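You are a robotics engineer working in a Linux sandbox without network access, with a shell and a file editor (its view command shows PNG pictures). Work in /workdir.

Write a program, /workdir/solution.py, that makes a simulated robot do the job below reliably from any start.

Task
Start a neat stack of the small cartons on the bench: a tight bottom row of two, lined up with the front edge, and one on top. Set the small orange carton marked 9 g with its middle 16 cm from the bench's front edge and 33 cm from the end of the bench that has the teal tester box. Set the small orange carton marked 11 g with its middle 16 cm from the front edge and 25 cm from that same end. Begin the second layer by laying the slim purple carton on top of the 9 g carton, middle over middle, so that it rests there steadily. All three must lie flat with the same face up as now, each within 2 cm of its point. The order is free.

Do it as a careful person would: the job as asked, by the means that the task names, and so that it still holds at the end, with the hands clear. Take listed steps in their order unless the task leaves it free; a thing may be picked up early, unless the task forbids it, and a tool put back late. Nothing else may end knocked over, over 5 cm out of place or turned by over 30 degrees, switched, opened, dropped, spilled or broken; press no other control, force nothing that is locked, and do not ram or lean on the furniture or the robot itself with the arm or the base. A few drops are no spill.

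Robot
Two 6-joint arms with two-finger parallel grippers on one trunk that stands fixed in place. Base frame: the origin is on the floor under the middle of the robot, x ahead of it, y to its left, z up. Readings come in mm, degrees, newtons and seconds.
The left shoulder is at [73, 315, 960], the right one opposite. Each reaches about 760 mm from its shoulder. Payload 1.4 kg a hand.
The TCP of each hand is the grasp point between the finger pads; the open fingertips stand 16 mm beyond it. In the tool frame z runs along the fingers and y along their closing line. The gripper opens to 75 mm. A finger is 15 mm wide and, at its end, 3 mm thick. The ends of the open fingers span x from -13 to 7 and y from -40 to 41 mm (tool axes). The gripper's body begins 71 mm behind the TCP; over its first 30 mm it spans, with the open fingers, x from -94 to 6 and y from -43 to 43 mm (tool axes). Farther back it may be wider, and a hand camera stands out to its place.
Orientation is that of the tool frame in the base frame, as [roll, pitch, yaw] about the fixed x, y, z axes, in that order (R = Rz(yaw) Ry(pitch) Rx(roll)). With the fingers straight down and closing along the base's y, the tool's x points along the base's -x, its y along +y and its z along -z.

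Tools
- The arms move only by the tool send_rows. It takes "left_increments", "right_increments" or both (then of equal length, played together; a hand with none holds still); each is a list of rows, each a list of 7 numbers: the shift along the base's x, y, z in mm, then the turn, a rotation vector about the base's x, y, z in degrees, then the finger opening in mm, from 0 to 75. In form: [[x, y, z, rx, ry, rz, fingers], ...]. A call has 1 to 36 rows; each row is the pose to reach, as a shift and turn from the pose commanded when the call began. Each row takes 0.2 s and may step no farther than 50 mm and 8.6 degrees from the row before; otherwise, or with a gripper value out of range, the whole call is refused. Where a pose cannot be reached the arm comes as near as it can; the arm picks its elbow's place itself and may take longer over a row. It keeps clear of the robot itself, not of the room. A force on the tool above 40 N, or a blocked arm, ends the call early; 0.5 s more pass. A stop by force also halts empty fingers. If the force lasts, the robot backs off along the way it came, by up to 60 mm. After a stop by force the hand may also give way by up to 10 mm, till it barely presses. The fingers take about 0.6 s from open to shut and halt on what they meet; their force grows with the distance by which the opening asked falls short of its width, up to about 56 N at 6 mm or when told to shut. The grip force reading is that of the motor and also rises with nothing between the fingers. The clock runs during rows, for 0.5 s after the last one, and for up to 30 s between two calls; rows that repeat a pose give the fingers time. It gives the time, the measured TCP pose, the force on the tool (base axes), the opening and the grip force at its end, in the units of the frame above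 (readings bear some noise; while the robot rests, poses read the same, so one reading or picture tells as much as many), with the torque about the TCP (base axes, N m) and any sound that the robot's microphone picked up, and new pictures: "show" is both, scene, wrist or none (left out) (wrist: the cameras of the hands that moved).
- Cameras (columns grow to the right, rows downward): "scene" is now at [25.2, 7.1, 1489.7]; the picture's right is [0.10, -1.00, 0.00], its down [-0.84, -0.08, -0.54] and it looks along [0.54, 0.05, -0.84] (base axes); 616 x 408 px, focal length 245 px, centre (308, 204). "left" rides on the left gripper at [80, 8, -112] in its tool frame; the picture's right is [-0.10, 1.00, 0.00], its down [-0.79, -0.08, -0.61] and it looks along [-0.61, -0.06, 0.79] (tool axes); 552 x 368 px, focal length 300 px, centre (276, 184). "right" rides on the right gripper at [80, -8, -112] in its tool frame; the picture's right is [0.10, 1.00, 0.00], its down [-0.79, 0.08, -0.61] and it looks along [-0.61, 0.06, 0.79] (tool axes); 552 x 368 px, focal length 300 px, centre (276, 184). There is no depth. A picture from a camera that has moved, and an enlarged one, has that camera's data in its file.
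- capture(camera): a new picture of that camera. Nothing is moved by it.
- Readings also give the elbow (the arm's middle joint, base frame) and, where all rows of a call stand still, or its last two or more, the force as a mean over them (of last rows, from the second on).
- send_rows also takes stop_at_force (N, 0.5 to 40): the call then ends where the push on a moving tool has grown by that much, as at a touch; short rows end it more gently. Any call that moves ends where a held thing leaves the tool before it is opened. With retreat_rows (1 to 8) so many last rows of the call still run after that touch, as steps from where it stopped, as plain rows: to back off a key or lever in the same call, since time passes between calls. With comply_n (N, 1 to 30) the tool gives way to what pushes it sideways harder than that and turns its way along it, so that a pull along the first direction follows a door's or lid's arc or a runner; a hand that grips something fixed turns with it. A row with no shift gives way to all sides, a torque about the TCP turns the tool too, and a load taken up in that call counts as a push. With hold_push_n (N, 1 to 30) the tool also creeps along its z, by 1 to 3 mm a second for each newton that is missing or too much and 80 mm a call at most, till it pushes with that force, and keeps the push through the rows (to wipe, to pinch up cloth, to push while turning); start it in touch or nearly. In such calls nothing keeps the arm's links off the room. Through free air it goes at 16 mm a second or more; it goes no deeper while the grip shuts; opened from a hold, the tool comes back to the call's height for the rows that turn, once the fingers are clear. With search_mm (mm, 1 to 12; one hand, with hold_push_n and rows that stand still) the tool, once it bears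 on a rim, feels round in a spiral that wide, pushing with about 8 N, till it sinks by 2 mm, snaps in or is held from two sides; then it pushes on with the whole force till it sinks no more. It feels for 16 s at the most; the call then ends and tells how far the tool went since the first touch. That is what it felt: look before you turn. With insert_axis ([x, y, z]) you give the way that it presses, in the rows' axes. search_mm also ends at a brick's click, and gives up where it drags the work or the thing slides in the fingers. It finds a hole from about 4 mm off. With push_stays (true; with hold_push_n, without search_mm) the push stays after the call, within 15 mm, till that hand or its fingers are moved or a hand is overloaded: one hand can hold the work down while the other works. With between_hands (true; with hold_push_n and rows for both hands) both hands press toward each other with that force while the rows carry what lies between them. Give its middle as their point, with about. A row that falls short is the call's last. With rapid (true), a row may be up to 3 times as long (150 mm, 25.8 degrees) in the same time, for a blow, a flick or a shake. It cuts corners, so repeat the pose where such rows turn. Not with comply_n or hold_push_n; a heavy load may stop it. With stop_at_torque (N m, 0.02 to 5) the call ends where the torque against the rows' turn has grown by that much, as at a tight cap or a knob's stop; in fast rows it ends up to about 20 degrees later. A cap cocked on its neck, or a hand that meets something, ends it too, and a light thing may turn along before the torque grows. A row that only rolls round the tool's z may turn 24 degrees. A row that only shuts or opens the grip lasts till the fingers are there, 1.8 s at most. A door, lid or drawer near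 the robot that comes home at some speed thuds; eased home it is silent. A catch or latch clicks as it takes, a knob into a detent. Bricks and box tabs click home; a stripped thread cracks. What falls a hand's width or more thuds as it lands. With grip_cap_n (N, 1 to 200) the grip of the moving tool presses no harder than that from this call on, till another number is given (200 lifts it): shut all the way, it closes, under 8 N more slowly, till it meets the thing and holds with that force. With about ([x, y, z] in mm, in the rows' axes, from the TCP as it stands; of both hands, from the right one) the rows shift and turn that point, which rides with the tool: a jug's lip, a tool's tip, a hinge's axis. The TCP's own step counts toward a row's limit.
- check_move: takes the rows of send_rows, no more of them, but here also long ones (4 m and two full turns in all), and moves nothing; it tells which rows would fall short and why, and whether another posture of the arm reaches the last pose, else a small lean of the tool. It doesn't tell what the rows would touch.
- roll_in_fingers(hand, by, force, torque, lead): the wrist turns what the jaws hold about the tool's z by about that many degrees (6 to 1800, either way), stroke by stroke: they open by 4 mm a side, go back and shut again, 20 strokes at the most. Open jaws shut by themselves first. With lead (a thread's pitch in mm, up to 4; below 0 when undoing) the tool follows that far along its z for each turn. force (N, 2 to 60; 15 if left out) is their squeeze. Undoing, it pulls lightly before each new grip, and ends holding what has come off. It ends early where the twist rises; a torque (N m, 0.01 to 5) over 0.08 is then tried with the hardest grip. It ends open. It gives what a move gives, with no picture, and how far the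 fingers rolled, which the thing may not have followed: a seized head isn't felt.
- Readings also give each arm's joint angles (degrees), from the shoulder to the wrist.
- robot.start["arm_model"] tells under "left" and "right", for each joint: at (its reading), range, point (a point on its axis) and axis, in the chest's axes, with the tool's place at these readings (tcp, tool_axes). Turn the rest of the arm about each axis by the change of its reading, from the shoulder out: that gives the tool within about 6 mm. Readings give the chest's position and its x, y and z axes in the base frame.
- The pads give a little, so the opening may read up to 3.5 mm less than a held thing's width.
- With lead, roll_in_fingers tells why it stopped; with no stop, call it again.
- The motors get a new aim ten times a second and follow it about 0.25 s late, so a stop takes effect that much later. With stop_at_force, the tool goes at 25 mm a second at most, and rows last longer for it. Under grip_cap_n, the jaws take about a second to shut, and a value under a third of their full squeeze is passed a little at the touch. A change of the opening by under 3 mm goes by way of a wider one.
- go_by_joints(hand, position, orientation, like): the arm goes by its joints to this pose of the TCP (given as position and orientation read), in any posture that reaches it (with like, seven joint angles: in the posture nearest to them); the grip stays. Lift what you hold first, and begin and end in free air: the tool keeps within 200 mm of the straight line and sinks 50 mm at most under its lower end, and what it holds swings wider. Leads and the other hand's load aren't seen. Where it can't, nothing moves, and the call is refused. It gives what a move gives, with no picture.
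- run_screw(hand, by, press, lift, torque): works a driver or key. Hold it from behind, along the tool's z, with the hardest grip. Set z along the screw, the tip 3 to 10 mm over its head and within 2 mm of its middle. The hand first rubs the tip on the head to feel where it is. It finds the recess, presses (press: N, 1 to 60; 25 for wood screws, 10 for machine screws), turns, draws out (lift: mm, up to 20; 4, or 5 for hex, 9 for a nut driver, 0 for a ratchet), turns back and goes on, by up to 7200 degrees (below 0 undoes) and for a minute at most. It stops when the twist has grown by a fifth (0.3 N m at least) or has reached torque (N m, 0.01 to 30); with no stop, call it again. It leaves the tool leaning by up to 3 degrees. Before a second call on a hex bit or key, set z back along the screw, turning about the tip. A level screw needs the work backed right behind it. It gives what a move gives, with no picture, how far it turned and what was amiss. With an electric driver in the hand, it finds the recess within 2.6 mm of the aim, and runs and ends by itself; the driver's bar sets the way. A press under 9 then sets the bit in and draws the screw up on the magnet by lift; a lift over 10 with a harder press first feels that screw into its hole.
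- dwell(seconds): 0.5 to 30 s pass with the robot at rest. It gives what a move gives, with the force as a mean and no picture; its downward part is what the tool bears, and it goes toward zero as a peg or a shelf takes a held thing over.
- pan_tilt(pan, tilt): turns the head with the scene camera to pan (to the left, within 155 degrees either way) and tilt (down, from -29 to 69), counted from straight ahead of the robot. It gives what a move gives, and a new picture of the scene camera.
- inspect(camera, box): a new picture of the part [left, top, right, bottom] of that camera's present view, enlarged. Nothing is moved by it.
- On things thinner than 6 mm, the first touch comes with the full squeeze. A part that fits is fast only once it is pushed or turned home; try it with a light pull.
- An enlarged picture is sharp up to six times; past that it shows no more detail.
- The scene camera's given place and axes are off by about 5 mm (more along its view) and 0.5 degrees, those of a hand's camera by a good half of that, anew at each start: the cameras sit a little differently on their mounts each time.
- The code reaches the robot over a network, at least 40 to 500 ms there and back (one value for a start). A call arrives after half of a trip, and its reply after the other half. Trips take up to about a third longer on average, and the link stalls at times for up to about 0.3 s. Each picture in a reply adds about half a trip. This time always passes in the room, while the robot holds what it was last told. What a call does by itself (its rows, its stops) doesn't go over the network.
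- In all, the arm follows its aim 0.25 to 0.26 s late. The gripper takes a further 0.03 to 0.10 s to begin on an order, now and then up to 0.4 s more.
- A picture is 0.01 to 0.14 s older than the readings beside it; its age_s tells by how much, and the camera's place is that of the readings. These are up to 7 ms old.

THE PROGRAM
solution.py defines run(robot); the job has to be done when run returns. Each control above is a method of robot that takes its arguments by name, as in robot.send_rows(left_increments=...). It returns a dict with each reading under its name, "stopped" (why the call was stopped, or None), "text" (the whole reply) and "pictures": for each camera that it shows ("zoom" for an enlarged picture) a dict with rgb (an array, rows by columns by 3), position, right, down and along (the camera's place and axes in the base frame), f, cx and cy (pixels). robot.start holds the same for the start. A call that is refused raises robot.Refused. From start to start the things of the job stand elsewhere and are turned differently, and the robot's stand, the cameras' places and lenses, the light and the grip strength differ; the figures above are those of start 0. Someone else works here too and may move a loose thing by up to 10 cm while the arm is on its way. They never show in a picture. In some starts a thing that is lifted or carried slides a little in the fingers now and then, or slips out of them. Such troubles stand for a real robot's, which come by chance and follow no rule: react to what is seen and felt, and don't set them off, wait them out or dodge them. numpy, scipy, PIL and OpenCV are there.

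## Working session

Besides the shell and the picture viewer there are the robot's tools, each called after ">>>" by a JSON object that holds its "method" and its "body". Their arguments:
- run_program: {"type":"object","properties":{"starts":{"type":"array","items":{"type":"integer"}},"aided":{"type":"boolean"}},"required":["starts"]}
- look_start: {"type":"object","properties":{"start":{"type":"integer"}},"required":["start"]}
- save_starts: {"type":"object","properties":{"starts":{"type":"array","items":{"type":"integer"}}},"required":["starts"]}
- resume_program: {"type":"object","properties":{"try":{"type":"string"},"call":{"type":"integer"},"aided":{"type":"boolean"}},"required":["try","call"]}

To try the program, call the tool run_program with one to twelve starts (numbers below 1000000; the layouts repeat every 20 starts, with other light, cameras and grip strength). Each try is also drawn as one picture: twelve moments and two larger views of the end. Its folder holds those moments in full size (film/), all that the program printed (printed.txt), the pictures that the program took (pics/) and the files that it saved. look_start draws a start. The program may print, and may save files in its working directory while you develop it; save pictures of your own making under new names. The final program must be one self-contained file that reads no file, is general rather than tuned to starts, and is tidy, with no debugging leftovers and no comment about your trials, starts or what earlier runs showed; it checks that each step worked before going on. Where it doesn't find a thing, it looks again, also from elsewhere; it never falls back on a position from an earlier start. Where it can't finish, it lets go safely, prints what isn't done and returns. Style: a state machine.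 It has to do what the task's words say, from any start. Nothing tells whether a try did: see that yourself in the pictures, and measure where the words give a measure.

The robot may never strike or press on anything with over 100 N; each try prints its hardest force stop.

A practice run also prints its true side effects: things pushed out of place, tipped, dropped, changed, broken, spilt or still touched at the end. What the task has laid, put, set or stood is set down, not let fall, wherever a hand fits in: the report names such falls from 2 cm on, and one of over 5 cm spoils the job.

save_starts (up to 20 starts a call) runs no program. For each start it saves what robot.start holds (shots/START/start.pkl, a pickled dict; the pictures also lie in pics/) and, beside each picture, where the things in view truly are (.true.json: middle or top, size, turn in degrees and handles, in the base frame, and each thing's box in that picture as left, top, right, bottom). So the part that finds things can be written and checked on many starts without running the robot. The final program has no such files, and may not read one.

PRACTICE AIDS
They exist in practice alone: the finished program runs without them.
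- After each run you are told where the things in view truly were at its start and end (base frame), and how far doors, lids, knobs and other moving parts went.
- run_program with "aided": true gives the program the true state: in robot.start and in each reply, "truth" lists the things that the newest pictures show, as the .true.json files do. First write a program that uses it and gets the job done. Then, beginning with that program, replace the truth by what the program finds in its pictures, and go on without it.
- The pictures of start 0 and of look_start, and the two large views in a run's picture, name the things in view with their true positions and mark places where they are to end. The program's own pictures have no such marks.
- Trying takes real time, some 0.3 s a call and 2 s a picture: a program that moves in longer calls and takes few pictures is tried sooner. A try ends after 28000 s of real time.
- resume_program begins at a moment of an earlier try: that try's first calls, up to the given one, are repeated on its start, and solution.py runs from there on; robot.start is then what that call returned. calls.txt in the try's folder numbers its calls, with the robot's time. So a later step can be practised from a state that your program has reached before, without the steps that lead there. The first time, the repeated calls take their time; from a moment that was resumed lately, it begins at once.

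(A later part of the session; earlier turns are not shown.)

```bash
cd /workdir/dev; ls; cat build.sh; wc -l p*.py; cat p1_head.py
```

```text
build.sh
col.py
e30.py
e31.py
e32.py
e33.py
e34.py
e35.py
e36.py
ed.py
ends.py
explore1.py
explore2.py
hv.py
inject.py
kin.py
lib.py
mkcases.py
mont.py
p1_head.py
p2_vision.py
p3_hand.py
p4_plan.py
p5_survey.py
p6_job.py
pics.py
seq.py
sv.py
t1.py
t10.py
t11.py
t12.py
t13.py
t14.py
t15.py
t16.py
t17.py
t18.py
t19.py
t2.py
t20.py
t21.py
t22.py
t23.py
t24.py
t25.py
t26.py
t27.py
t28.py
t29.py
t3.py
t30.py
t31.py
t32.py
t33.py
t4.py
t5.py
t6.py
t7.py
t8.py
t9.py
tr.py
vis0.py
wrap.py
#!/bin/sh
cd /workdir/dev; cat p[0-9]_*.py > ../solution.py; [ "$1" = dev ] && cat wrap.py >> ../solution.py; python3 -m py_compile ../solution.py && wc -l ../solution.py
  191 p1_head.py
  362 p2_vision.py
  229 p3_hand.py
  249 p4_plan.py
  161 p5_survey.py
  316 p6_job.py
   10 pics.py
 1518 total
"""Stack three small cartons on the bench: two in a tight row, the purple one on top.

The head camera surveys the bench and the cartons. The arm's readings are some millimetres and
degrees off, so the hand cameras guide each grasp (by the carton's edges) and each set-down (by
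the wood grain, matched against the head camera's picture). Lengths are in mm, angles in degrees.
"""
import itertools
from collections import Counter, namedtuple
from dataclasses import dataclass, replace
from enum import Enum, auto

import cv2
import numpy as np
from scipy.optimize import lsq_linear
from scipy.spatial.transform import Rotation

BENCH_Z = 800.0
NINE, ELEVEN, PURPLE = "9 g carton", "11 g carton", "purple carton"
SIZES = {"orange": np.array([70.0, 50.0, 22.0]), "purple": np.array([86.0, 23.0, 23.0])}
FROM_FRONT = 160.0
FROM_END = {NINE: 330.0, ELEVEN: 250.0}
UP = np.array([0.0, 0.0, 1.0])


# ---------------------------------------------------------------- geometry

def turn(vector):
    return Rotation.from_rotvec(vector, degrees=True).as_matrix()


def turn_vector(matrix):
    return Rotation.from_matrix(matrix).as_rotvec(degrees=True)


def wrap(angle, period=360.0):
    return (angle + period / 2) % period - period / 2


def unit(vector):
    return vector / np.linalg.norm(vector, axis=-1, keepdims=True)


class Pose:
    """A position p with axes R; a @ b chains two poses."""

    def __init__(self, p, R):
        self.p, self.R = np.array(p, float), np.array(R, float)

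    @classmethod
    def level(cls, p, yaw):
        return cls(p, turn(UP * yaw))

    def __matmul__(self, other):
        return Pose(self.p + self.R @ other.p, self.R @ other.R)

    def inverse(self):
        return Pose(-self.p @ self.R, self.R.T)

    def place(self, points):
        return np.asarray(points, float) @ self.R.T + self.p

    def local(self, points):
        return (np.asarray(points, float) - self.p) @ self.R

    def moved(self, shift, rotation=(0, 0, 0)):
        return Pose(self.p + shift, turn(rotation) @ self.R)

    def at_height(self, z):
        return Pose([*self.p[:2], z], self.R)

    def to(self, other):
        """The shift and the rotation vector that lead from this pose to the other."""
        return other.p - self.p, turn_vector(other.R @ self.R.T)

    def towards(self, other, share):
        shift, rotation = self.to(other)
        return self.moved(shift * share, rotation * share)

    @property
    def yaw(self):
        return np.degrees(np.arctan2(self.R[1, 0], self.R[0, 0]))

    @property
    def tilt(self):
        return np.degrees(np.arccos(np.clip(self.R[2, 2], -1, 1)))


def in_steps(poses, pace):
    """Straight lines from the first pose through the others, in steps of pace mm or pace / 5.5 degrees at most."""
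    steps = []
    for start, end in zip(poses, poses[1:]):
        shift, rotation = start.to(end)
        count = int(max(np.linalg.norm(shift), 5.5 * np.linalg.norm(rotation)) / pace) + 1
        steps += [start.towards(end, (n + 1) / count) for n in range(count)]
    return steps


@dataclass
class Carton:
    """A carton whose x runs along its length and whose z is the face nearest to up."""
    colour: str
    pose: Pose
    name: str = ""
    top_side: int = 0  # 0 with its top up or hidden, else the side (along its y) where the top is thought to be
    crosswise: bool = False  # x runs along its width instead, to grip it by its ends

    @property
    def size(self):
        return SIZES[self.colour][[1, 0, 2] if self.crosswise else [0, 1, 2]]

    @property
    def lift(self):
        """How far its middle is above that of a carton lying on the bench."""
        return self.pose.p[2] - BENCH_Z - self.size[2] / 2

    @property
    def clearance(self):
        """How far its lowest corner is above the bench."""
        return self.points()[:, 2].min() - BENCH_Z

    @property
    def leans(self):
        return self.pose.tilt > 8

    def at(self, pose):
        return replace(self, pose=pose)

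    def shifted(self, shift):
        return self.at(self.pose.moved(shift))

    def points(self, counts=(2, 2, 2)):
        ticks = [np.linspace(-0.5, 0.5, n) for n in counts]
        return self.pose.place(np.array(list(itertools.product(*ticks))) * self.size)

    def sweep(self, poses):
        """Points all over the carton at each of these poses."""
        return np.array([self.at(pose).points((7, 4, 2)) for pose in poses])

    def distance(self, points):
        """Signed distance of points from the carton's surface."""
        beyond = np.abs(self.pose.local(points)) - self.size / 2
        return np.linalg.norm(np.maximum(beyond, 0), axis=-1) + np.minimum(beyond.max(-1), 0)

    def covers(self, point):
        """Whether the point is straight over or under the carton."""
        return bool(np.all(np.abs(self.pose.local([*point[:2], self.pose.p[2]])[:2]) < self.size[:2] / 2))


class Grid:
    """A level raster; its rows run along the x of its frame and its columns along y."""

    def __init__(self, frame, xs, ys, step):
        self.step = step
        self.xs, self.ys = np.arange(*xs, step), np.arange(*ys, step)
        self.frame = frame
        x, y = np.meshgrid(self.xs, self.ys, indexing="ij")
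        self.points = frame.place(np.stack([x, y, np.zeros_like(x)], -1))

    @classmethod
    def around(cls, centre, z, radius, step):
        return cls(Pose.level([centre[0], centre[1], z], 0), (-radius, radius), (-radius, radius), step)

    def pixels(self, points):
        local = self.frame.local(points)
        return np.stack([local[..., 1] - self.ys[0], local[..., 0] - self.xs[0]], -1) / self.step


def blur(image, sigma):
    return cv2.GaussianBlur(image.astype(np.float32), (0, 0), sigma)


def square(side):
    return np.ones((side, side), np.uint8)


def sample(image, pixels, border=0.0):
    pixels = pixels.astype(np.float32)
    return cv2.remap(image.astype(np.float32, copy=False), pixels[..., 0], pixels[..., 1],
                     cv2.INTER_LINEAR, borderValue=border)


def paint_hull(mask, pixels, value=1):
    corners = np.round(np.clip(pixels, -2000, 2000) * 16).astype(np.int32)
    cv2.fillConvexPoly(mask, cv2.convexHull(corners), value, shift=4)


def peak_offset(before, at, after):
    """Where a peak lies between its two neighbouring samples, from -0.5 to 0.5."""
    return np.clip(0.5 * (before - after) / np.minimum(before - 2 * at + after, -1e-9), -0.5, 0.5)
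```

```bash
cd /workdir/dev; cat p6_job.py
```

```text
# ---------------------------------------------------------------- the job

class State(Enum):
    SURVEY = auto()
    CALIBRATE = auto()
    CHOOSE = auto()
    APPROACH = auto()
    GRASP = auto()
    CARRY = auto()
    LINE_UP = auto()
    SET_DOWN = auto()
    PUT_BACK = auto()
    RELEASE = auto()
    ABORT = auto()
    RETREAT = auto()
    LET_GO = auto()
    FINISH = auto()


# Where to look from, in turn: the head's pan and tilt, and the parked hands' x and y.
VIEWPOINTS = ((0, 55, 170, 510), (-20, 55, 110, 560), (20, 50, 110, 560), (0, 66, 80, 540))
NEAT = (8.0, 5.0)  # off its point and out of line: beyond this a carton is set again, at first
GOOD = (14.0, 10.0)  # beyond this it is not done
MOST_MOVES = 20
MOST_HAND_ERROR = 25.0  # a carton that seems farther off than this has been moved
PRESS_DRIFT = 2.0  # the leaning hand slides a carton this far forward as it presses it down

# How far the carton may seem to be from where it is expected: the radius to search and the fit's spread.
FIRST_SIGHT, NEXT_SIGHT = (40, (20, 20, 10, 4, 4, 10)), (14, (6, 6, 5, 2, 2, 3))
BETWEEN_PADS = (8, 3, 8, 0.01, 4, 0.01)  # spread for a held carton, which can only slide and pivot


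class Job:
    """The state machine. Each state's method does its step, checks it and names the next state."""

    def __init__(self, robot):
        self.link = Link(robot)
        self.hands = [Hand(self.link, name) for name in ("left", "right")]
        self.planner = Planner(self.hands)
        self.viewpoint = 0
        self.scene = self.layout = self.plan = self.grain = None
        self.in_hand = None  # the held carton's pose in the tool's frame
        self.pick_error = None
        self.rise, self.calibrated = 0.0, False
        self.fallen = set()  # cartons that slipped out and have not been set down since
        self.turned_over = set()
        self.moves = 0
        self.set_downs = Counter()

    def run(self):
        state = State.SURVEY
        while state is not State.FINISH:
            try:
                state = getattr(self, state.name.lower())()
            except self.link.robot.Refused as refusal:
                print("The robot refused a call:", refusal)
                state = State.FINISH if state is State.LET_GO else State.LET_GO
        self.report()

    # ------------------------------------------------------------ looking and choosing

    def survey(self):
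        """Park the hands and find the bench and the cartons, from elsewhere if need be."""
        before = self.layout.cartons if self.layout else {}
        self.layout = self.plan = None
        for _ in VIEWPOINTS:
            pan, tilt, x, y = VIEWPOINTS[self.viewpoint]
            for hand in self.hands:
                park = Pose([x, hand.side * y, 1000], pointing_down(hand.side * 30, 0))
                if np.linalg.norm(hand.pose.p - park.p) > 30:
                    hand.move(park, pace=42.0)
            self.scene = self.link.head_view("pan_tilt", pan=pan, tilt=tilt)
            bench = Bench.find(self.scene)
            found, self.rise = find_cartons(self.link, self.scene, bench) if bench else ([], 0.0)
            cartons = by_name(found, before)
            if len(cartons) == len(COLOURS):
                self.layout = Layout(bench, cartons, Clutter(self.scene, bench, cartons.values()))
                self.turned_over = {name for name, carton in cartons.items() if carton.top_side
                                    or (name in self.turned_over and self.layout.is_covered(name))}
                return State.CHOOSE if self.calibrated else State.CALIBRATE
            self.viewpoint = (self.viewpoint + 1) % len(VIEWPOINTS)
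        return State.FINISH

    def calibrate(self):
        """Correct the head camera's height by the cartons' known size, which sets the scale of all measures."""
        self.calibrated = True
        if abs(self.rise) < 3:
            return State.CHOOSE
        self.link.head_rise = -self.rise
        return State.SURVEY

    def is_done(self, name, limits):
        return name not in self.fallen and self.layout.in_place(name, *limits)

    def choose(self):
        """Plan the next move, and note the grain where it ends while the hands are out of the way."""
        fussy = [name for name in COLOURS if self.set_downs[name] < 2 and not self.layout.is_covered(name)]
        wanted = [name for name in COLOURS if not self.is_done(name, NEAT if name in fussy else GOOD)]
        self.moves += 1
        self.plan = self.planner.plan_tipping(self.layout)
        if wanted and not self.plan:
            self.plan = self.planner.next_move(self.layout, wanted)
        if not self.plan or self.moves > MOST_MOVES:
            return State.FINISH
        self.grain = GrainMap(self.link.enlarge(self.scene, self.plan.goal.p, 3), self.plan.goal.p)
        return State.APPROACH

    @property
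    def wary(self):
        """Whether to heed small signs of a change; not when the survey has just shown them to be false."""
        return not self.planner.aborts_of(self.plan.carton)

    def look(self, carton):
        """A picture from the working hand, for finding this carton in."""
        view = self.plan.hand.look()
        hide_neighbours(view, carton, self.layout.others(carton.name))
        return view

    # ------------------------------------------------------------ picking up

    def sight_target(self, radius, spread):
        """Find the carton in the hand's view and learn the hand's error from it; False if it is not
        where the survey had it, or has a new neighbour."""
        hand, carton = self.plan.hand, self.plan.carton
        view = self.look(carton)
        _, matched = match_outline(view, view.likelihood(carton.colour), carton, radius, range(-12, 13, 3))
        share, seen = best_fit(view, [carton, matched], spread, carton.pose)
        correction = carton.pose @ seen.pose.inverse()
        tool, view.pose = correction @ hand.pose, correction @ view.pose
        if share < 0.55 or np.linalg.norm(tool.p - hand.read().p) > MOST_HAND_ERROR + 12 * (not self.wary):
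            return False
        hand.believe(tool)
        return not (self.wary and shows_stranger(view, self.layout, self.layout.cartons.values(), carton.pose.p))

    def approach(self):
        """Bring the open fingers over the carton, by sight."""
        hand, carton = self.plan.hand, self.plan.carton
        hover = hover_pose(carton.pose @ self.plan.grip)
        hand.opening = self.plan.opening
        if hand.move(hover_pose(hover), hover.moved(8 * UP)) or not self.sight_target(*FIRST_SIGHT):
            return State.ABORT
        if hand.settle(hover, 3.0) or not self.sight_target(*NEXT_SIGHT):
            return State.ABORT
        return State.GRASP

    def grasp(self):
        """Go down round the carton, see that it is between the fingers, and shut them."""
        hand, carton = self.plan.hand, self.plan.carton
        pick = carton.pose @ self.plan.grip
        for _ in range(3):
            hand.move(pick, pace=15.0, stop_at_force=GUARD_FORCE)
            if not self.sight_target(*NEXT_SIGHT):
                return State.ABORT
            miss = np.abs(carton.pose.R.T @ (hand.pose.p - pick.p))
            if np.all(miss < (5, 2.5, 2.5)):
                break
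        if np.any(miss > (12, 8, 7)):
            return State.ABORT
        hand.set_fingers(0.0)
        if not hand.holds(carton):
            hand.set_fingers(self.plan.opening)
            return State.ABORT
        lying = hand.pose.inverse() @ carton.pose
        across = np.sign(lying.R[1, 1]) * np.array([0.0, 1.0, 0.0])
        self.in_hand = lying.moved(lying.p * [0, -1, 0], np.degrees(np.cross(lying.R[:, 1], across)))
        self.pick_error = hand.error
        return State.CARRY

    # ------------------------------------------------------------ carrying and setting down

    @property
    def held(self):
        return self.plan.carton.at(self.plan.hand.pose @ self.in_hand)

    @property
    def holding(self):
        return self.in_hand is not None and self.plan.hand.holds(self.plan.carton)

    def tool_for(self, pose):
        return pose @ self.in_hand.inverse()

    def bring(self, *poses, **options):
        """Move the carton through these poses if it is still held; gives why that stopped early, or None."""
        return self.plan.hand.move(*map(self.tool_for, poses), **options) if self.holding else "not held"

    def sight_held(self):
        """Measure how the carton sits in the fingers now, as it may have slid; gives the view."""
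        held = self.held
        view = self.look(held)
        starts = [held.shifted(-slid * held.pose.R[:, 2]) for slid in (0, 6, 12, -6)]
        share, seen = best_fit(view, starts, BETWEEN_PADS, held.pose)
        if share > 0.5:
            self.in_hand = self.plan.hand.pose.inverse() @ seen.pose
        return view

    def sight_place(self):
        """Locate the carton in the hand and the hand by the grain; gives the view, or None without a match."""
        view = self.sight_held()
        match, tool = self.grain.locate(view, self.plan.hand.pose)
        if match < 0.45:
            return None
        self.plan.hand.believe(tool)
        return view

    def carry(self):
        """Lift the carton and bring it, low over the bench and round the other things, beside its goal."""
        self.bring(self.plan.route[0], pace=10.0)
        self.sight_held()
        stopped = self.bring(*self.plan.route, pace=20.0)
        if not self.holding:
            return State.RELEASE
        return State.PUT_BACK if stopped else State.LINE_UP

    def line_up(self):
        """See where the hand truly is and that the goal is as it was, and go over the goal."""
        plan, stop = self.plan, self.plan.route[-1]
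        view = self.sight_place()
        end = plan.carton.at(plan.goal)
        if view is None and end.clearance < 4 and np.linalg.norm(end.pose.p - plan.carton.pose.p) > 60:
            # Too far to go on unguided beside a neighbour: set down here, which leaves only a short move.
            self.plan = plan._replace(goal=stop.at_height(end.pose.p[2]))
        elif view and self.wary and not goal_is_ready(view, self.layout, self.held, plan.goal):
            return State.PUT_BACK
        self.bring(*entry(stop, self.plan.goal), self.plan.goal.moved(10 * UP), pace=9.0)
        return State.SET_DOWN if self.holding else State.RELEASE

    def lower(self, goal):
        """Lower the held carton until the hand feels it bear on what is under the goal."""
        self.bring(goal, pace=6.0, stop_at_force=GUARD_FORCE)
        for depth in (7, 12, 17):
            pressed = goal.moved(-depth * UP)
            if self.bring(pressed, pace=6.0, stop_at_force=GUARD_FORCE) or self.held.pose.p[2] - pressed.p[2] > 4.5:
                break

    def set_down(self):
        """Trim the carton's place by sight, lower it, and see that it has come down on its goal."""
        hand, goal = self.plan.hand, self.plan.goal
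        aim = goal.moved(PRESS_DRIFT * unit(hand.pose.R[:, 0] * [1, 1, 0]))
        for attempt in range(3):
            if attempt:
                self.bring(self.held.pose.moved(8 * UP), pace=6.0)
            self.sight_place()
            if self.holding:
                hand.settle(self.tool_for(aim.moved(8 * UP)), 1.5)
                self.lower(aim)
            if not self.holding:
                return State.RELEASE
            self.sight_place()
            shift, rotation = self.held.pose.to(goal)
            if np.linalg.norm(shift[:2]) < 3.5 and abs(rotation[2]) < 2.5 and shift[2] > -6:
                break
        self.set_downs[self.plan.carton.name] += 1
        self.fallen.discard(self.plan.carton.name)
        return State.RELEASE

    def put_back(self):
        """The way or the goal is not free: return the carton to where it came from."""
        plan, hand = self.plan, self.plan.hand
        self.planner.aborted.append(plan)
        reached = np.argmin([np.linalg.norm(pose.p - self.held.pose.p) for pose in plan.route])
        self.bring(*plan.route[reached::-1], pace=20.0)
        hand.error = self.pick_error
        self.bring(plan.carton.pose.moved(10 * UP), pace=9.0, stop_at_force=GUARD_FORCE)
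        self.lower(plan.carton.pose)
        return State.RELEASE

    def release(self):
        """Ease off and open the fingers a little; if the carton has slipped out, leave them as they are."""
        hand, carton = self.plan.hand, self.plan.carton
        if self.holding:
            hand.move(hand.pose.moved(0.7 * UP))
        else:
            self.fallen.add(carton.name)
        hand.set_fingers(min(max(hand.width, carton.size[1]) + 14, FULLY_OPEN) if hand.width > 10 else hand.width)
        self.in_hand = None
        return State.RETREAT

    def abort(self):
        """The carton was not where or as it was expected: note that, and go to look again."""
        self.planner.aborted.append(self.plan)
        return State.RETREAT

    def retreat(self):
        """Rise clear of the cartons, at first along the pads."""
        hand = self.plan.hand
        closing = hand.pose.R[:, 1]
        clear = hand.pose.moved(30 * unit(UP - closing * closing[2]))
        for _ in range(2):
            hand.move(clear, hover_pose(clear), pace=15.0)
            if hand.pose.p[2] > clear.p[2]:
                hand.opening = FULLY_OPEN
                return State.SURVEY
        self.layout = None
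        return State.FINISH

    def let_go(self):
        """The job cannot go on: set down what is held and take the hand away."""
        if self.holding:
            self.lower(self.held.pose.at_height(BENCH_Z + self.held.size[2] / 2))
            self.release()
        if self.plan:
            self.retreat()
        self.layout = None
        return State.FINISH

    def report(self):
        if self.layout is None:
            print("Not done: the three cartons were not seen in their places.")
            return
        faults = [f"the {name} is not set in its place" for name in COLOURS if not self.is_done(name, GOOD)]
        faults += [f"the {name} does not have its top up" for name in sorted(self.turned_over)]
        print(f"Not done: {'; '.join(faults)}." if faults else "Done: the three cartons are stacked.")


def run(robot):
    Job(robot).run()
```

```bash
cd /workdir/dev; cat p2_vision.py
```

```text
# ---------------------------------------------------------------- pictures

class View:
    """A picture with its camera. red, blue and light are logarithms, zero on the bench's wood."""

    def __init__(self, picture):
        axes = np.array([picture["right"], picture["down"], picture["along"]], float).T
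        self.pose = Pose(picture["position"], Rotation.from_matrix(axes).as_matrix())
        self.f = picture["f"]
        self.centre = np.array([picture["cx"], picture["cy"]]) - 0.5
        log = np.log(np.asarray(picture["rgb"], np.float32) + 8)
        red, blue, light = log[..., 0] - log[..., 1], log[..., 2] - log[..., 1], log[..., 1]
        wood = (red > 0.04) & (red < 0.3) & (blue > -0.45) & (blue < -0.12) & (light > 4.4)
        if wood.mean() < 0.01:
            wood[:] = True
        self.red, self.blue, self.light = (a - np.median(a[wood]) for a in (red, blue, light))
        self.hidden = np.zeros(light.shape, np.uint8)
        self.gripper = np.zeros(light.shape, bool)

    def project(self, points):
        local = self.pose.local(points)
        return self.centre + self.f * local[..., :2] / np.maximum(local[..., 2:], 1.0)

    def on_plane(self, points, z):
        """Where the rays through these points meet the level z."""
        rays = points - self.pose.p
        return self.pose.p + rays * (z - self.pose.p[2]) / np.minimum(rays[..., 2:], -1e-3)

    def top_view(self, image, grid, border=0.0):
        return sample(image, self.project(grid.points), border)

    def mask(self, colour):
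        if colour == "purple":
            near = cv2.dilate(((self.red > 0.13) & (self.blue > 0.2)).astype(np.uint8), square(9)) > 0
            return near & (self.blue > 0.17)  # with the white band on its sides
        if colour == "orange":
            return (self.red > 0.15) & (self.blue < 0.03)
        return (np.abs(self.red) < 0.09) & (np.abs(self.blue) < 0.13) & (self.light > -0.9)

    def paint(self, colour):
        """How much each pixel looks like a carton of this colour, or like its white print: 0 on wood, about 1 on it."""
        coloured = np.minimum(self.blue + 0.3 * self.red, 3 * self.red) if colour == "purple" else self.red
        white = np.where(self.gripper, 0, np.minimum(self.blue, 0.25))
        return np.log1p(np.maximum(blur(np.maximum(coloured, white), 0.4), 0) / 0.15)

    def likelihood(self, colour):
        """From 0 to 1, whether a carton of this colour is at each pixel; where that is hidden, it may be."""
        return np.where(self.hidden, 0.6, np.minimum(self.paint(colour), 1))


# ---------------------------------------------------------------- the bench

def find_edge(view, image, start, heading, span, along, swings, least, percentile):
    """Walk from start in the given heading to the first straight edge where the image drops.

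    Returns a level pose on the edge whose x points across it, away from start, or None.
    """
    def drops(swing):
        grid = Grid(Pose.level(start, heading + swing), (0, span), along, 2.0)
        profile = np.percentile(view.top_view(image, grid), percentile, axis=1)
        return grid, np.r_[0, 0, profile[:-4] - profile[4:], 0, 0]

    def first(drop):
        strong = np.flatnonzero(drop[:-8] > least)
        return strong[0] + int(np.argmax(drop[strong[0]:strong[0] + 4])) if len(strong) else None

    grid, drop = max(map(drops, swings), key=lambda found: found[1].max())
    row = first(drop)
    if row is None:
        return None
    edge = Pose(grid.frame.place([grid.xs[row], 0, 0]), grid.frame.R)
    for reach in (7.0, 5.0):
        grid = Grid(edge, (-reach - 2, reach + 2.1), along, 0.5)
        strip = cv2.blur(view.top_view(image, grid), (21, 1))[:, ::20]
        drop = strip[:-8] - strip[8:]
        across, lengthwise = grid.xs[4 + drop.argmax(0)], grid.ys[::20]
        weights = clear = (drop.max(0) > least / 2).astype(float)
        if clear.mean() < 0.4:
            return None
        for _ in range(6):
            slope, offset = np.polyfit(lengthwise, across, 1, w=weights)
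            weights = clear / (1 + (across - slope * lengthwise - offset) ** 2)
        edge = edge @ Pose.level([offset, 0, 0], -np.degrees(np.arctan(slope)))
    return edge


class Bench:
    """The bench's front edge and its end at the tester box, as the head camera sees them."""

    def __init__(self, front, end):
        self.front, self.end = front, end
        self.row_yaw = front.yaw + 90

    @classmethod
    def find(cls, view):
        front = find_edge(view, view.light, [520, 100, BENCH_Z], 180, 420, (-260, 260),
                          np.arange(-15, 15.1, 1.0), 0.2, 60)
        if front is None:
            return None
        woodiness = -np.minimum(np.hypot(view.red, view.blue), 0.25)
        for side in (90, -90):
            end = find_edge(view, woodiness, front.place([-200, 0, 0]), front.yaw + side, 900,
                            (-170, 170), np.arange(-3, 3.1, 1.0), 0.06, 90)
            if end is not None and cls(front, end).has_tester(view):
                return cls(front, end)
        return None

    def has_tester(self, view):
        grid = Grid(Pose(self.point(0, 0), self.front.R), (-800, 0), (-350, 350), 4.0)
        teal = (view.red < -0.25) & (view.blue > 0.1) & (view.blue < 0.45)
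        area = (view.top_view(teal, grid) * (self.margin(grid.points) > 0)).sum() * grid.step ** 2
        return area > 500

    def point(self, from_front, from_end):
        normals = np.array([self.front.R[:2, 0], self.end.R[:2, 0]])
        offsets = [normals[0] @ self.front.p[:2] - from_front, normals[1] @ self.end.p[:2] - from_end]
        return np.r_[np.linalg.solve(normals, offsets), BENCH_Z]

    def measure(self, points):
        """Distances from the front edge and from the end."""
        return -self.front.local(points)[..., 0], -self.end.local(points)[..., 0]

    def margin(self, points):
        return np.minimum(*self.measure(points))


class Clutter:
    """The other things on the bench, as footprints with a cautious height."""

    def __init__(self, view, bench, cartons):
        self.grid = Grid(Pose.level([0, 0, BENCH_Z], 0), (150, 1000), (-600, 800), 3.0)
        known = np.zeros_like(view.hidden)
        for carton in cartons:
            paint_hull(known, view.project(carton.points()))
        strange = (view.light < -1.0) | (np.hypot(view.red, view.blue) > 0.33)
        strange &= cv2.dilate(known, square(7)) == 0
        things = (view.top_view(strange, self.grid) > 0.5) & (bench.margin(self.grid.points) > 8)
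        things = cv2.morphologyEx(things.astype(np.uint8), cv2.MORPH_OPEN, square(2))
        yellow = view.top_view((view.blue < -0.6) & (view.red < 0.05), self.grid) > 0.5
        cloth = cv2.dilate(yellow.astype(np.uint8), square(19))
        self.layers = [(height, cv2.distanceTransform(1 - mask, cv2.DIST_L2, 5) * self.grid.step)
                       for height, mask in ((14.0, things & cloth), (60.0, things & (1 - cloth)))]

    def distance(self, points):
        pixels = self.grid.pixels(points).reshape(1, -1, 2)
        nearest = np.full(points.shape[:-1], np.inf)
        for height, field in self.layers:
            beside = sample(field, pixels, 500.0).reshape(nearest.shape)
            nearest = np.minimum(nearest, np.hypot(beside, np.maximum(points[..., 2] - BENCH_Z - height, 0)))
        return nearest - self.grid.step


# ---------------------------------------------------------------- cartons in pictures

ROUNDING = np.array([0.4, 0.3, 0.3])  # a carton's visible edges lie this far inside its nominal ones
WIDE_REACH, SHORT_REACH = (6, 4, 2.5, 1.5, 1.5), (2.5, 2, 1.5, 1.5)  # how far edges are sought, round by round


def match_outline(view, mask, carton, radius, swings):
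    """Slide and turn the carton's outline over a mask; gives the score (1 at best) and the carton."""
    top = carton.pose.p[2] + carton.size[2] / 2
    grid = Grid.around(carton.pose.p, top, radius + 70, 2.0)
    seen = view.top_view(mask, grid)
    allowed = np.linalg.norm(grid.points - grid.frame.p, axis=-1) <= radius
    best = (-np.inf, carton)
    for swing in swings:
        turned = carton.at(carton.pose.moved(0, UP * swing))
        outline = np.clip((view.on_plane(turned.points(), top) - grid.frame.p)[:, 1::-1] / grid.step, -60, 60)
        half = int(np.abs(outline).max()) + 4
        inside = np.zeros((2 * half + 1, 2 * half + 1), np.uint8)
        paint_hull(inside, outline + half)
        rim = cv2.dilate(inside, square(5)) - inside
        kernel = (inside / inside.sum() - 0.5 * rim / rim.sum()).astype(np.float32)
        scores = np.where(allowed, cv2.filter2D(seen, -1, kernel, borderType=cv2.BORDER_CONSTANT), -1)
        spot = np.unravel_index(scores.argmax(), scores.shape)
        if scores[spot] > best[0]:
            best = (scores[spot], turned.shifted(grid.points[spot] - grid.frame.p))
    return best


def edge_samples(view, carton):
    """Points on the carton's visible edges (its own frame), their outward normals in the picture,
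    whether each lies between two visible faces, and its vote: a short edge has nearly as many as a long one."""
    half, eye = carton.size / 2 - ROUNDING, carton.pose.local(view.pose.p)
    points, normals, creases, votes = [], [], [], []
    for i, j, k in ((2, 0, 1), (2, 1, 0), (0, 1, 2)):
        for si, sj in itertools.product((1, -1), repeat=2):
            sees_i, sees_j = si * eye[i] > half[i], sj * eye[j] > half[j]
            crease = sees_i and sees_j
            if not (sees_i or sees_j) or (crease and (i, si) != (2, 1)):
                continue
            ends, inner = np.zeros((2, 3)), np.zeros(3)
            ends[:, i], ends[:, j], ends[:, k] = si * half[i], sj * half[j], (-0.88 * half[k], 0.88 * half[k])
            inner[i] = si * half[i] * crease
            first, last, inner = view.project(carton.pose.place([*ends, inner]))
            line = np.linspace(*ends, int(np.clip(np.linalg.norm(last - first) / 3, 2, 60)))
            normal = unit((last - first)[::-1] * [1, -1] + 1e-9)
            points.append(line)
            normals.append(np.tile(normal * np.sign(normal @ (first - inner)), (len(line), 1)))
            creases.append(np.full(len(line), crease))
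            votes.append(np.full(len(line), min(1.0, 10 / len(line))))
    return map(np.concatenate, (points, normals, creases, votes))


def fit_edges(view, carton, prior, spread, reaches=WIDE_REACH):
    """Fit the carton's pose to its edges, held near the prior pose by spread (3 shifts, 3 turns; its own axes).

    Returns the share of the unhidden outline that was found, and the fitted carton.
    """
    scale = view.f / np.linalg.norm(view.pose.p - carton.pose.p)
    paint = blur(cv2.morphologyEx(view.paint(carton.colour), cv2.MORPH_CLOSE, square(2 * int(scale) + 1)), 0.5)
    light = blur(view.light, 0.5)
    axes = np.kron(np.eye(2), prior.R)
    stiffness = axes @ np.diag(1 / np.array(spread, float) ** 2) @ axes.T
    pose, share = carton.pose, 0.0
    for reach in reaches:
        points, normals, crease, votes = edge_samples(view, carton.at(pose))
        window = max(2.5, reach * scale)
        offsets = np.arange(-round(window) - 1, round(window) + 1.1, 0.5)
        pixels = view.project(pose.place(points))
        lines = pixels[:, None] + offsets[:, None] * normals[:, None]
        paler, darker = (profile[:, :-4] - profile[:, 4:] for profile in (sample(paint, lines), sample(light, lines)))
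        drop, offsets = np.where(crease[:, None], 2 * darker, paler + 0.5 * np.tanh(2 * np.abs(darker))), offsets[2:-2]
        column = np.argmax(drop * (1 - 0.4 * (offsets / window) ** 2), axis=1)
        inner = np.clip(column, 1, len(offsets) - 2)
        before, at, after = (drop[np.arange(len(drop)), inner + n] for n in (-1, 0, 1))
        found = pixels + (offsets[inner] + 0.5 * peak_offset(before, at, after))[:, None] * normals
        open_view = sample(view.hidden, found[None], 1.0)[0] < 0.01
        usable = open_view & (column == inner) & (at > np.where(crease, 0.15, 0.3))
        for softness in (window / 3, window / 4, window / 8, window / 8):
            world = pose.place(points)
            pixels = view.project(world)
            misses = ((found - pixels) * normals).sum(1)
            nudges = [*np.eye(3), *(np.radians(np.cross(axis, world - pose.p)) for axis in np.eye(3))]
            slopes = np.stack([((view.project(world + 0.1 * nudge) - pixels) * normals).sum(1) / 0.1
                               for nudge in nudges], 1)
            weights = usable * np.where(crease, 0.4, 1.0) / (1 + (misses / max(0.5, softness)) ** 2)
            step = np.linalg.solve(slopes.T @ (slopes * weights[:, None]) + stiffness,
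                                   slopes.T @ (weights * misses) - stiffness @ np.r_[prior.to(pose)])
            pose = pose.moved(step[:3], step[3:])
        hits = usable & (np.abs(misses) < max(1.2, scale))
        share = votes[hits].sum() / (votes * np.where(open_view, 1, 0.25)).sum()
    return share, carton.at(pose)


def best_fit(view, starts, spread, prior=None, reaches=WIDE_REACH):
    """The best of the edge fits from several starts; an earlier start wins a near tie."""
    fits = [fit_edges(view, start, prior or start.pose, spread, reaches) for start in starts]
    return fits[int(np.argmax([share - 0.02 * n for n, (share, _) in enumerate(fits)]))]


def hide_cartons(view, cartons):
    covered = np.zeros_like(view.hidden)
    for carton in cartons:
        paint_hull(covered, view.project(carton.points((5, 5, 2))))
    view.hidden |= cv2.dilate(covered, square(7))


def hide_neighbours(view, carton, others):
    """Mark as hidden where other cartons stand before this one or, having its colour, blur its outline."""
    rays = np.linspace(carton.points((3, 3, 2)) + 3 * UP, view.pose.p, 80)
    for other in others:
        if other.colour == carton.colour:
            hide_cartons(view, [other])
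        elif other.distance(rays).min() < 0:
            view.hidden |= cv2.dilate(view.mask(other.colour).astype(np.uint8), square(7))


def on_upper_face(carton, half_length, half_width):
    face = Pose(carton.pose.place(UP * carton.size[2] / 2), carton.pose.R)
    return Grid(face, (-half_length, half_length), (-half_width, half_width), 0.25)


def measure_print(view, carton):
    """The length of the white print in the middle of the carton's upper face, and the side that has less of it."""
    grid = on_upper_face(carton, 20, min(carton.size[1] / 2 - 3.5, 11))
    red = view.top_view(view.red, grid)
    rows, _ = np.nonzero(cv2.morphologyEx((red < 0.45 * np.median(red)).astype(np.uint8), cv2.MORPH_OPEN, square(2)))
    length = np.ptp(np.percentile(rows, (0.5, 99.5))) * grid.step if len(rows) > 200 else 0.0
    return length, 1 if red.mean(0) @ grid.ys > 0 else -1


# ---------------------------------------------------------------- the hand's true place

class GrainMap:
    """The wood grain round a point as the head camera sees it, to locate a hand camera against."""

    def __init__(self, view, centre):
        self.grid = Grid.around(centre, BENCH_Z, 200, 1.0)
        self.fine, self.valid = self.grain(view, 1.0)
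        self.coarse, _ = self.grain(view, 1.8)

    def grain(self, view, sigma):
        """The view's bare wood from above, with its shading taken out, and where it is seen."""
        wood = cv2.morphologyEx(view.mask("wood").astype(np.uint8), cv2.MORPH_CLOSE, square(3))
        wood = cv2.erode(wood & (1 - view.hidden), square(7))
        rays = unit(self.grid.points - view.pose.p)
        valid = (view.top_view(wood, self.grid) > 0.99) & (rays[..., 2] < -0.33)
        light = view.top_view(blur(view.light, 0.7), self.grid)

        def mean(image, width):
            return blur(image * valid, width) / (blur(valid, width) + 1e-4)

        detail = mean(light, sigma) - mean(light, 3.5 * sigma)
        return (valid * detail / np.sqrt(mean(detail ** 2, 7) + 0.003 ** 2)).astype(np.float32), valid

    @staticmethod
    def flow(points, camera, pivot):
        """How points on the bench shift for each of three shifts and three turns of the camera."""
        nudges = [np.broadcast_to(axis, points.shape) for axis in np.eye(3)]
        nudges += [np.radians(np.cross(axis, points - pivot)) for axis in np.eye(3)]
        rays = points - camera
        return np.stack([(n - rays * n[:, 2:] / rays[:, 2:])[:, :2] for n in nudges], -1)

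    def first_guess(self, view, pivot, stiffness):
        """The camera's correction on which most patches of grain agree, or None."""
        half, reach = 15, 36
        image, valid = self.grain(view, 1.0)
        padded = np.pad(self.fine, reach)
        points, scores = [], []
        for i, j in itertools.product(range(half, len(image) - half, 16), repeat=2):
            window = np.s_[i - half:i + half + 1, j - half:j + half + 1]
            if valid[window].mean() < 0.7:
                continue
            area = padded[i - half:i + half + 2 * reach + 1, j - half:j + half + 2 * reach + 1]
            patches = (cv2.warpAffine(image[window], cv2.getRotationMatrix2D((half, half), swing, 1),
                                      (2 * half + 1, 2 * half + 1)) for swing in (-4, 0, 4))
            scores.append(np.max([cv2.matchTemplate(area, p, cv2.TM_CCORR) for p in patches], 0) / valid[window].size)
            points.append(self.grid.points[i, j])
        if len(points) < 8:
            return None
        scores = np.array(scores)
        flow = self.flow(np.array(points), view.pose.p, pivot)
        peaks = np.stack(np.unravel_index(scores.reshape(len(scores), -1).argmax(1), scores.shape[1:]), 1) - reach
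        picks = np.random.default_rng(0).integers(len(points), size=(3000, 3))
        slopes, shifts = flow[picks].reshape(-1, 6, 6), peaks[picks].reshape(-1, 6, 1)
        flipped = slopes.transpose(0, 2, 1)
        guesses = np.linalg.solve(flipped @ slopes + np.diag(stiffness), flipped @ shifts)[..., 0]
        cells = np.clip(np.round(np.einsum("pij,gj->gpi", flow, guesses)).astype(int) + reach, 0, 2 * reach)
        return guesses[scores[np.arange(len(points)), cells[..., 0], cells[..., 1]].sum(1).argmax()]

    def locate(self, view, tool):
        """Correct the view's camera, which rides on the tool; gives the match (1 at best) and the tool."""
        stiffness = 1 / np.array([10, 10, 8, 3, 3, 3], float) ** 2
        mount = tool.inverse() @ view.pose
        step = self.first_guess(view, tool.p, stiffness)
        if step is None:
            return 0.0, tool
        for sigma, reference in [(1.8, self.coarse)] * 4 + [(1.0, self.fine)] * 4:
            tool = tool.moved(step[:3], step[3:])
            view.pose = tool @ mount
            image, valid = self.grain(view, sigma)
            both = cv2.erode((valid & self.valid).astype(np.uint8), square(3)) > 0
            if both.sum() < 4000:
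                return 0.0, tool
            gradient = np.stack(np.gradient((reference + image) / 2), -1)[both]
            slopes = np.einsum("pi,pij->pj", gradient, self.flow(self.grid.points[both], view.pose.p, tool.p))
            weighted = slopes / (0.15 + blur((image - reference) ** 2, 5)[both, None])
            step = np.linalg.solve(weighted.T @ slopes + np.diag(stiffness), weighted.T @ (image - reference)[both])
        return float(np.corrcoef(image[both], reference[both])[0, 1]), tool
```

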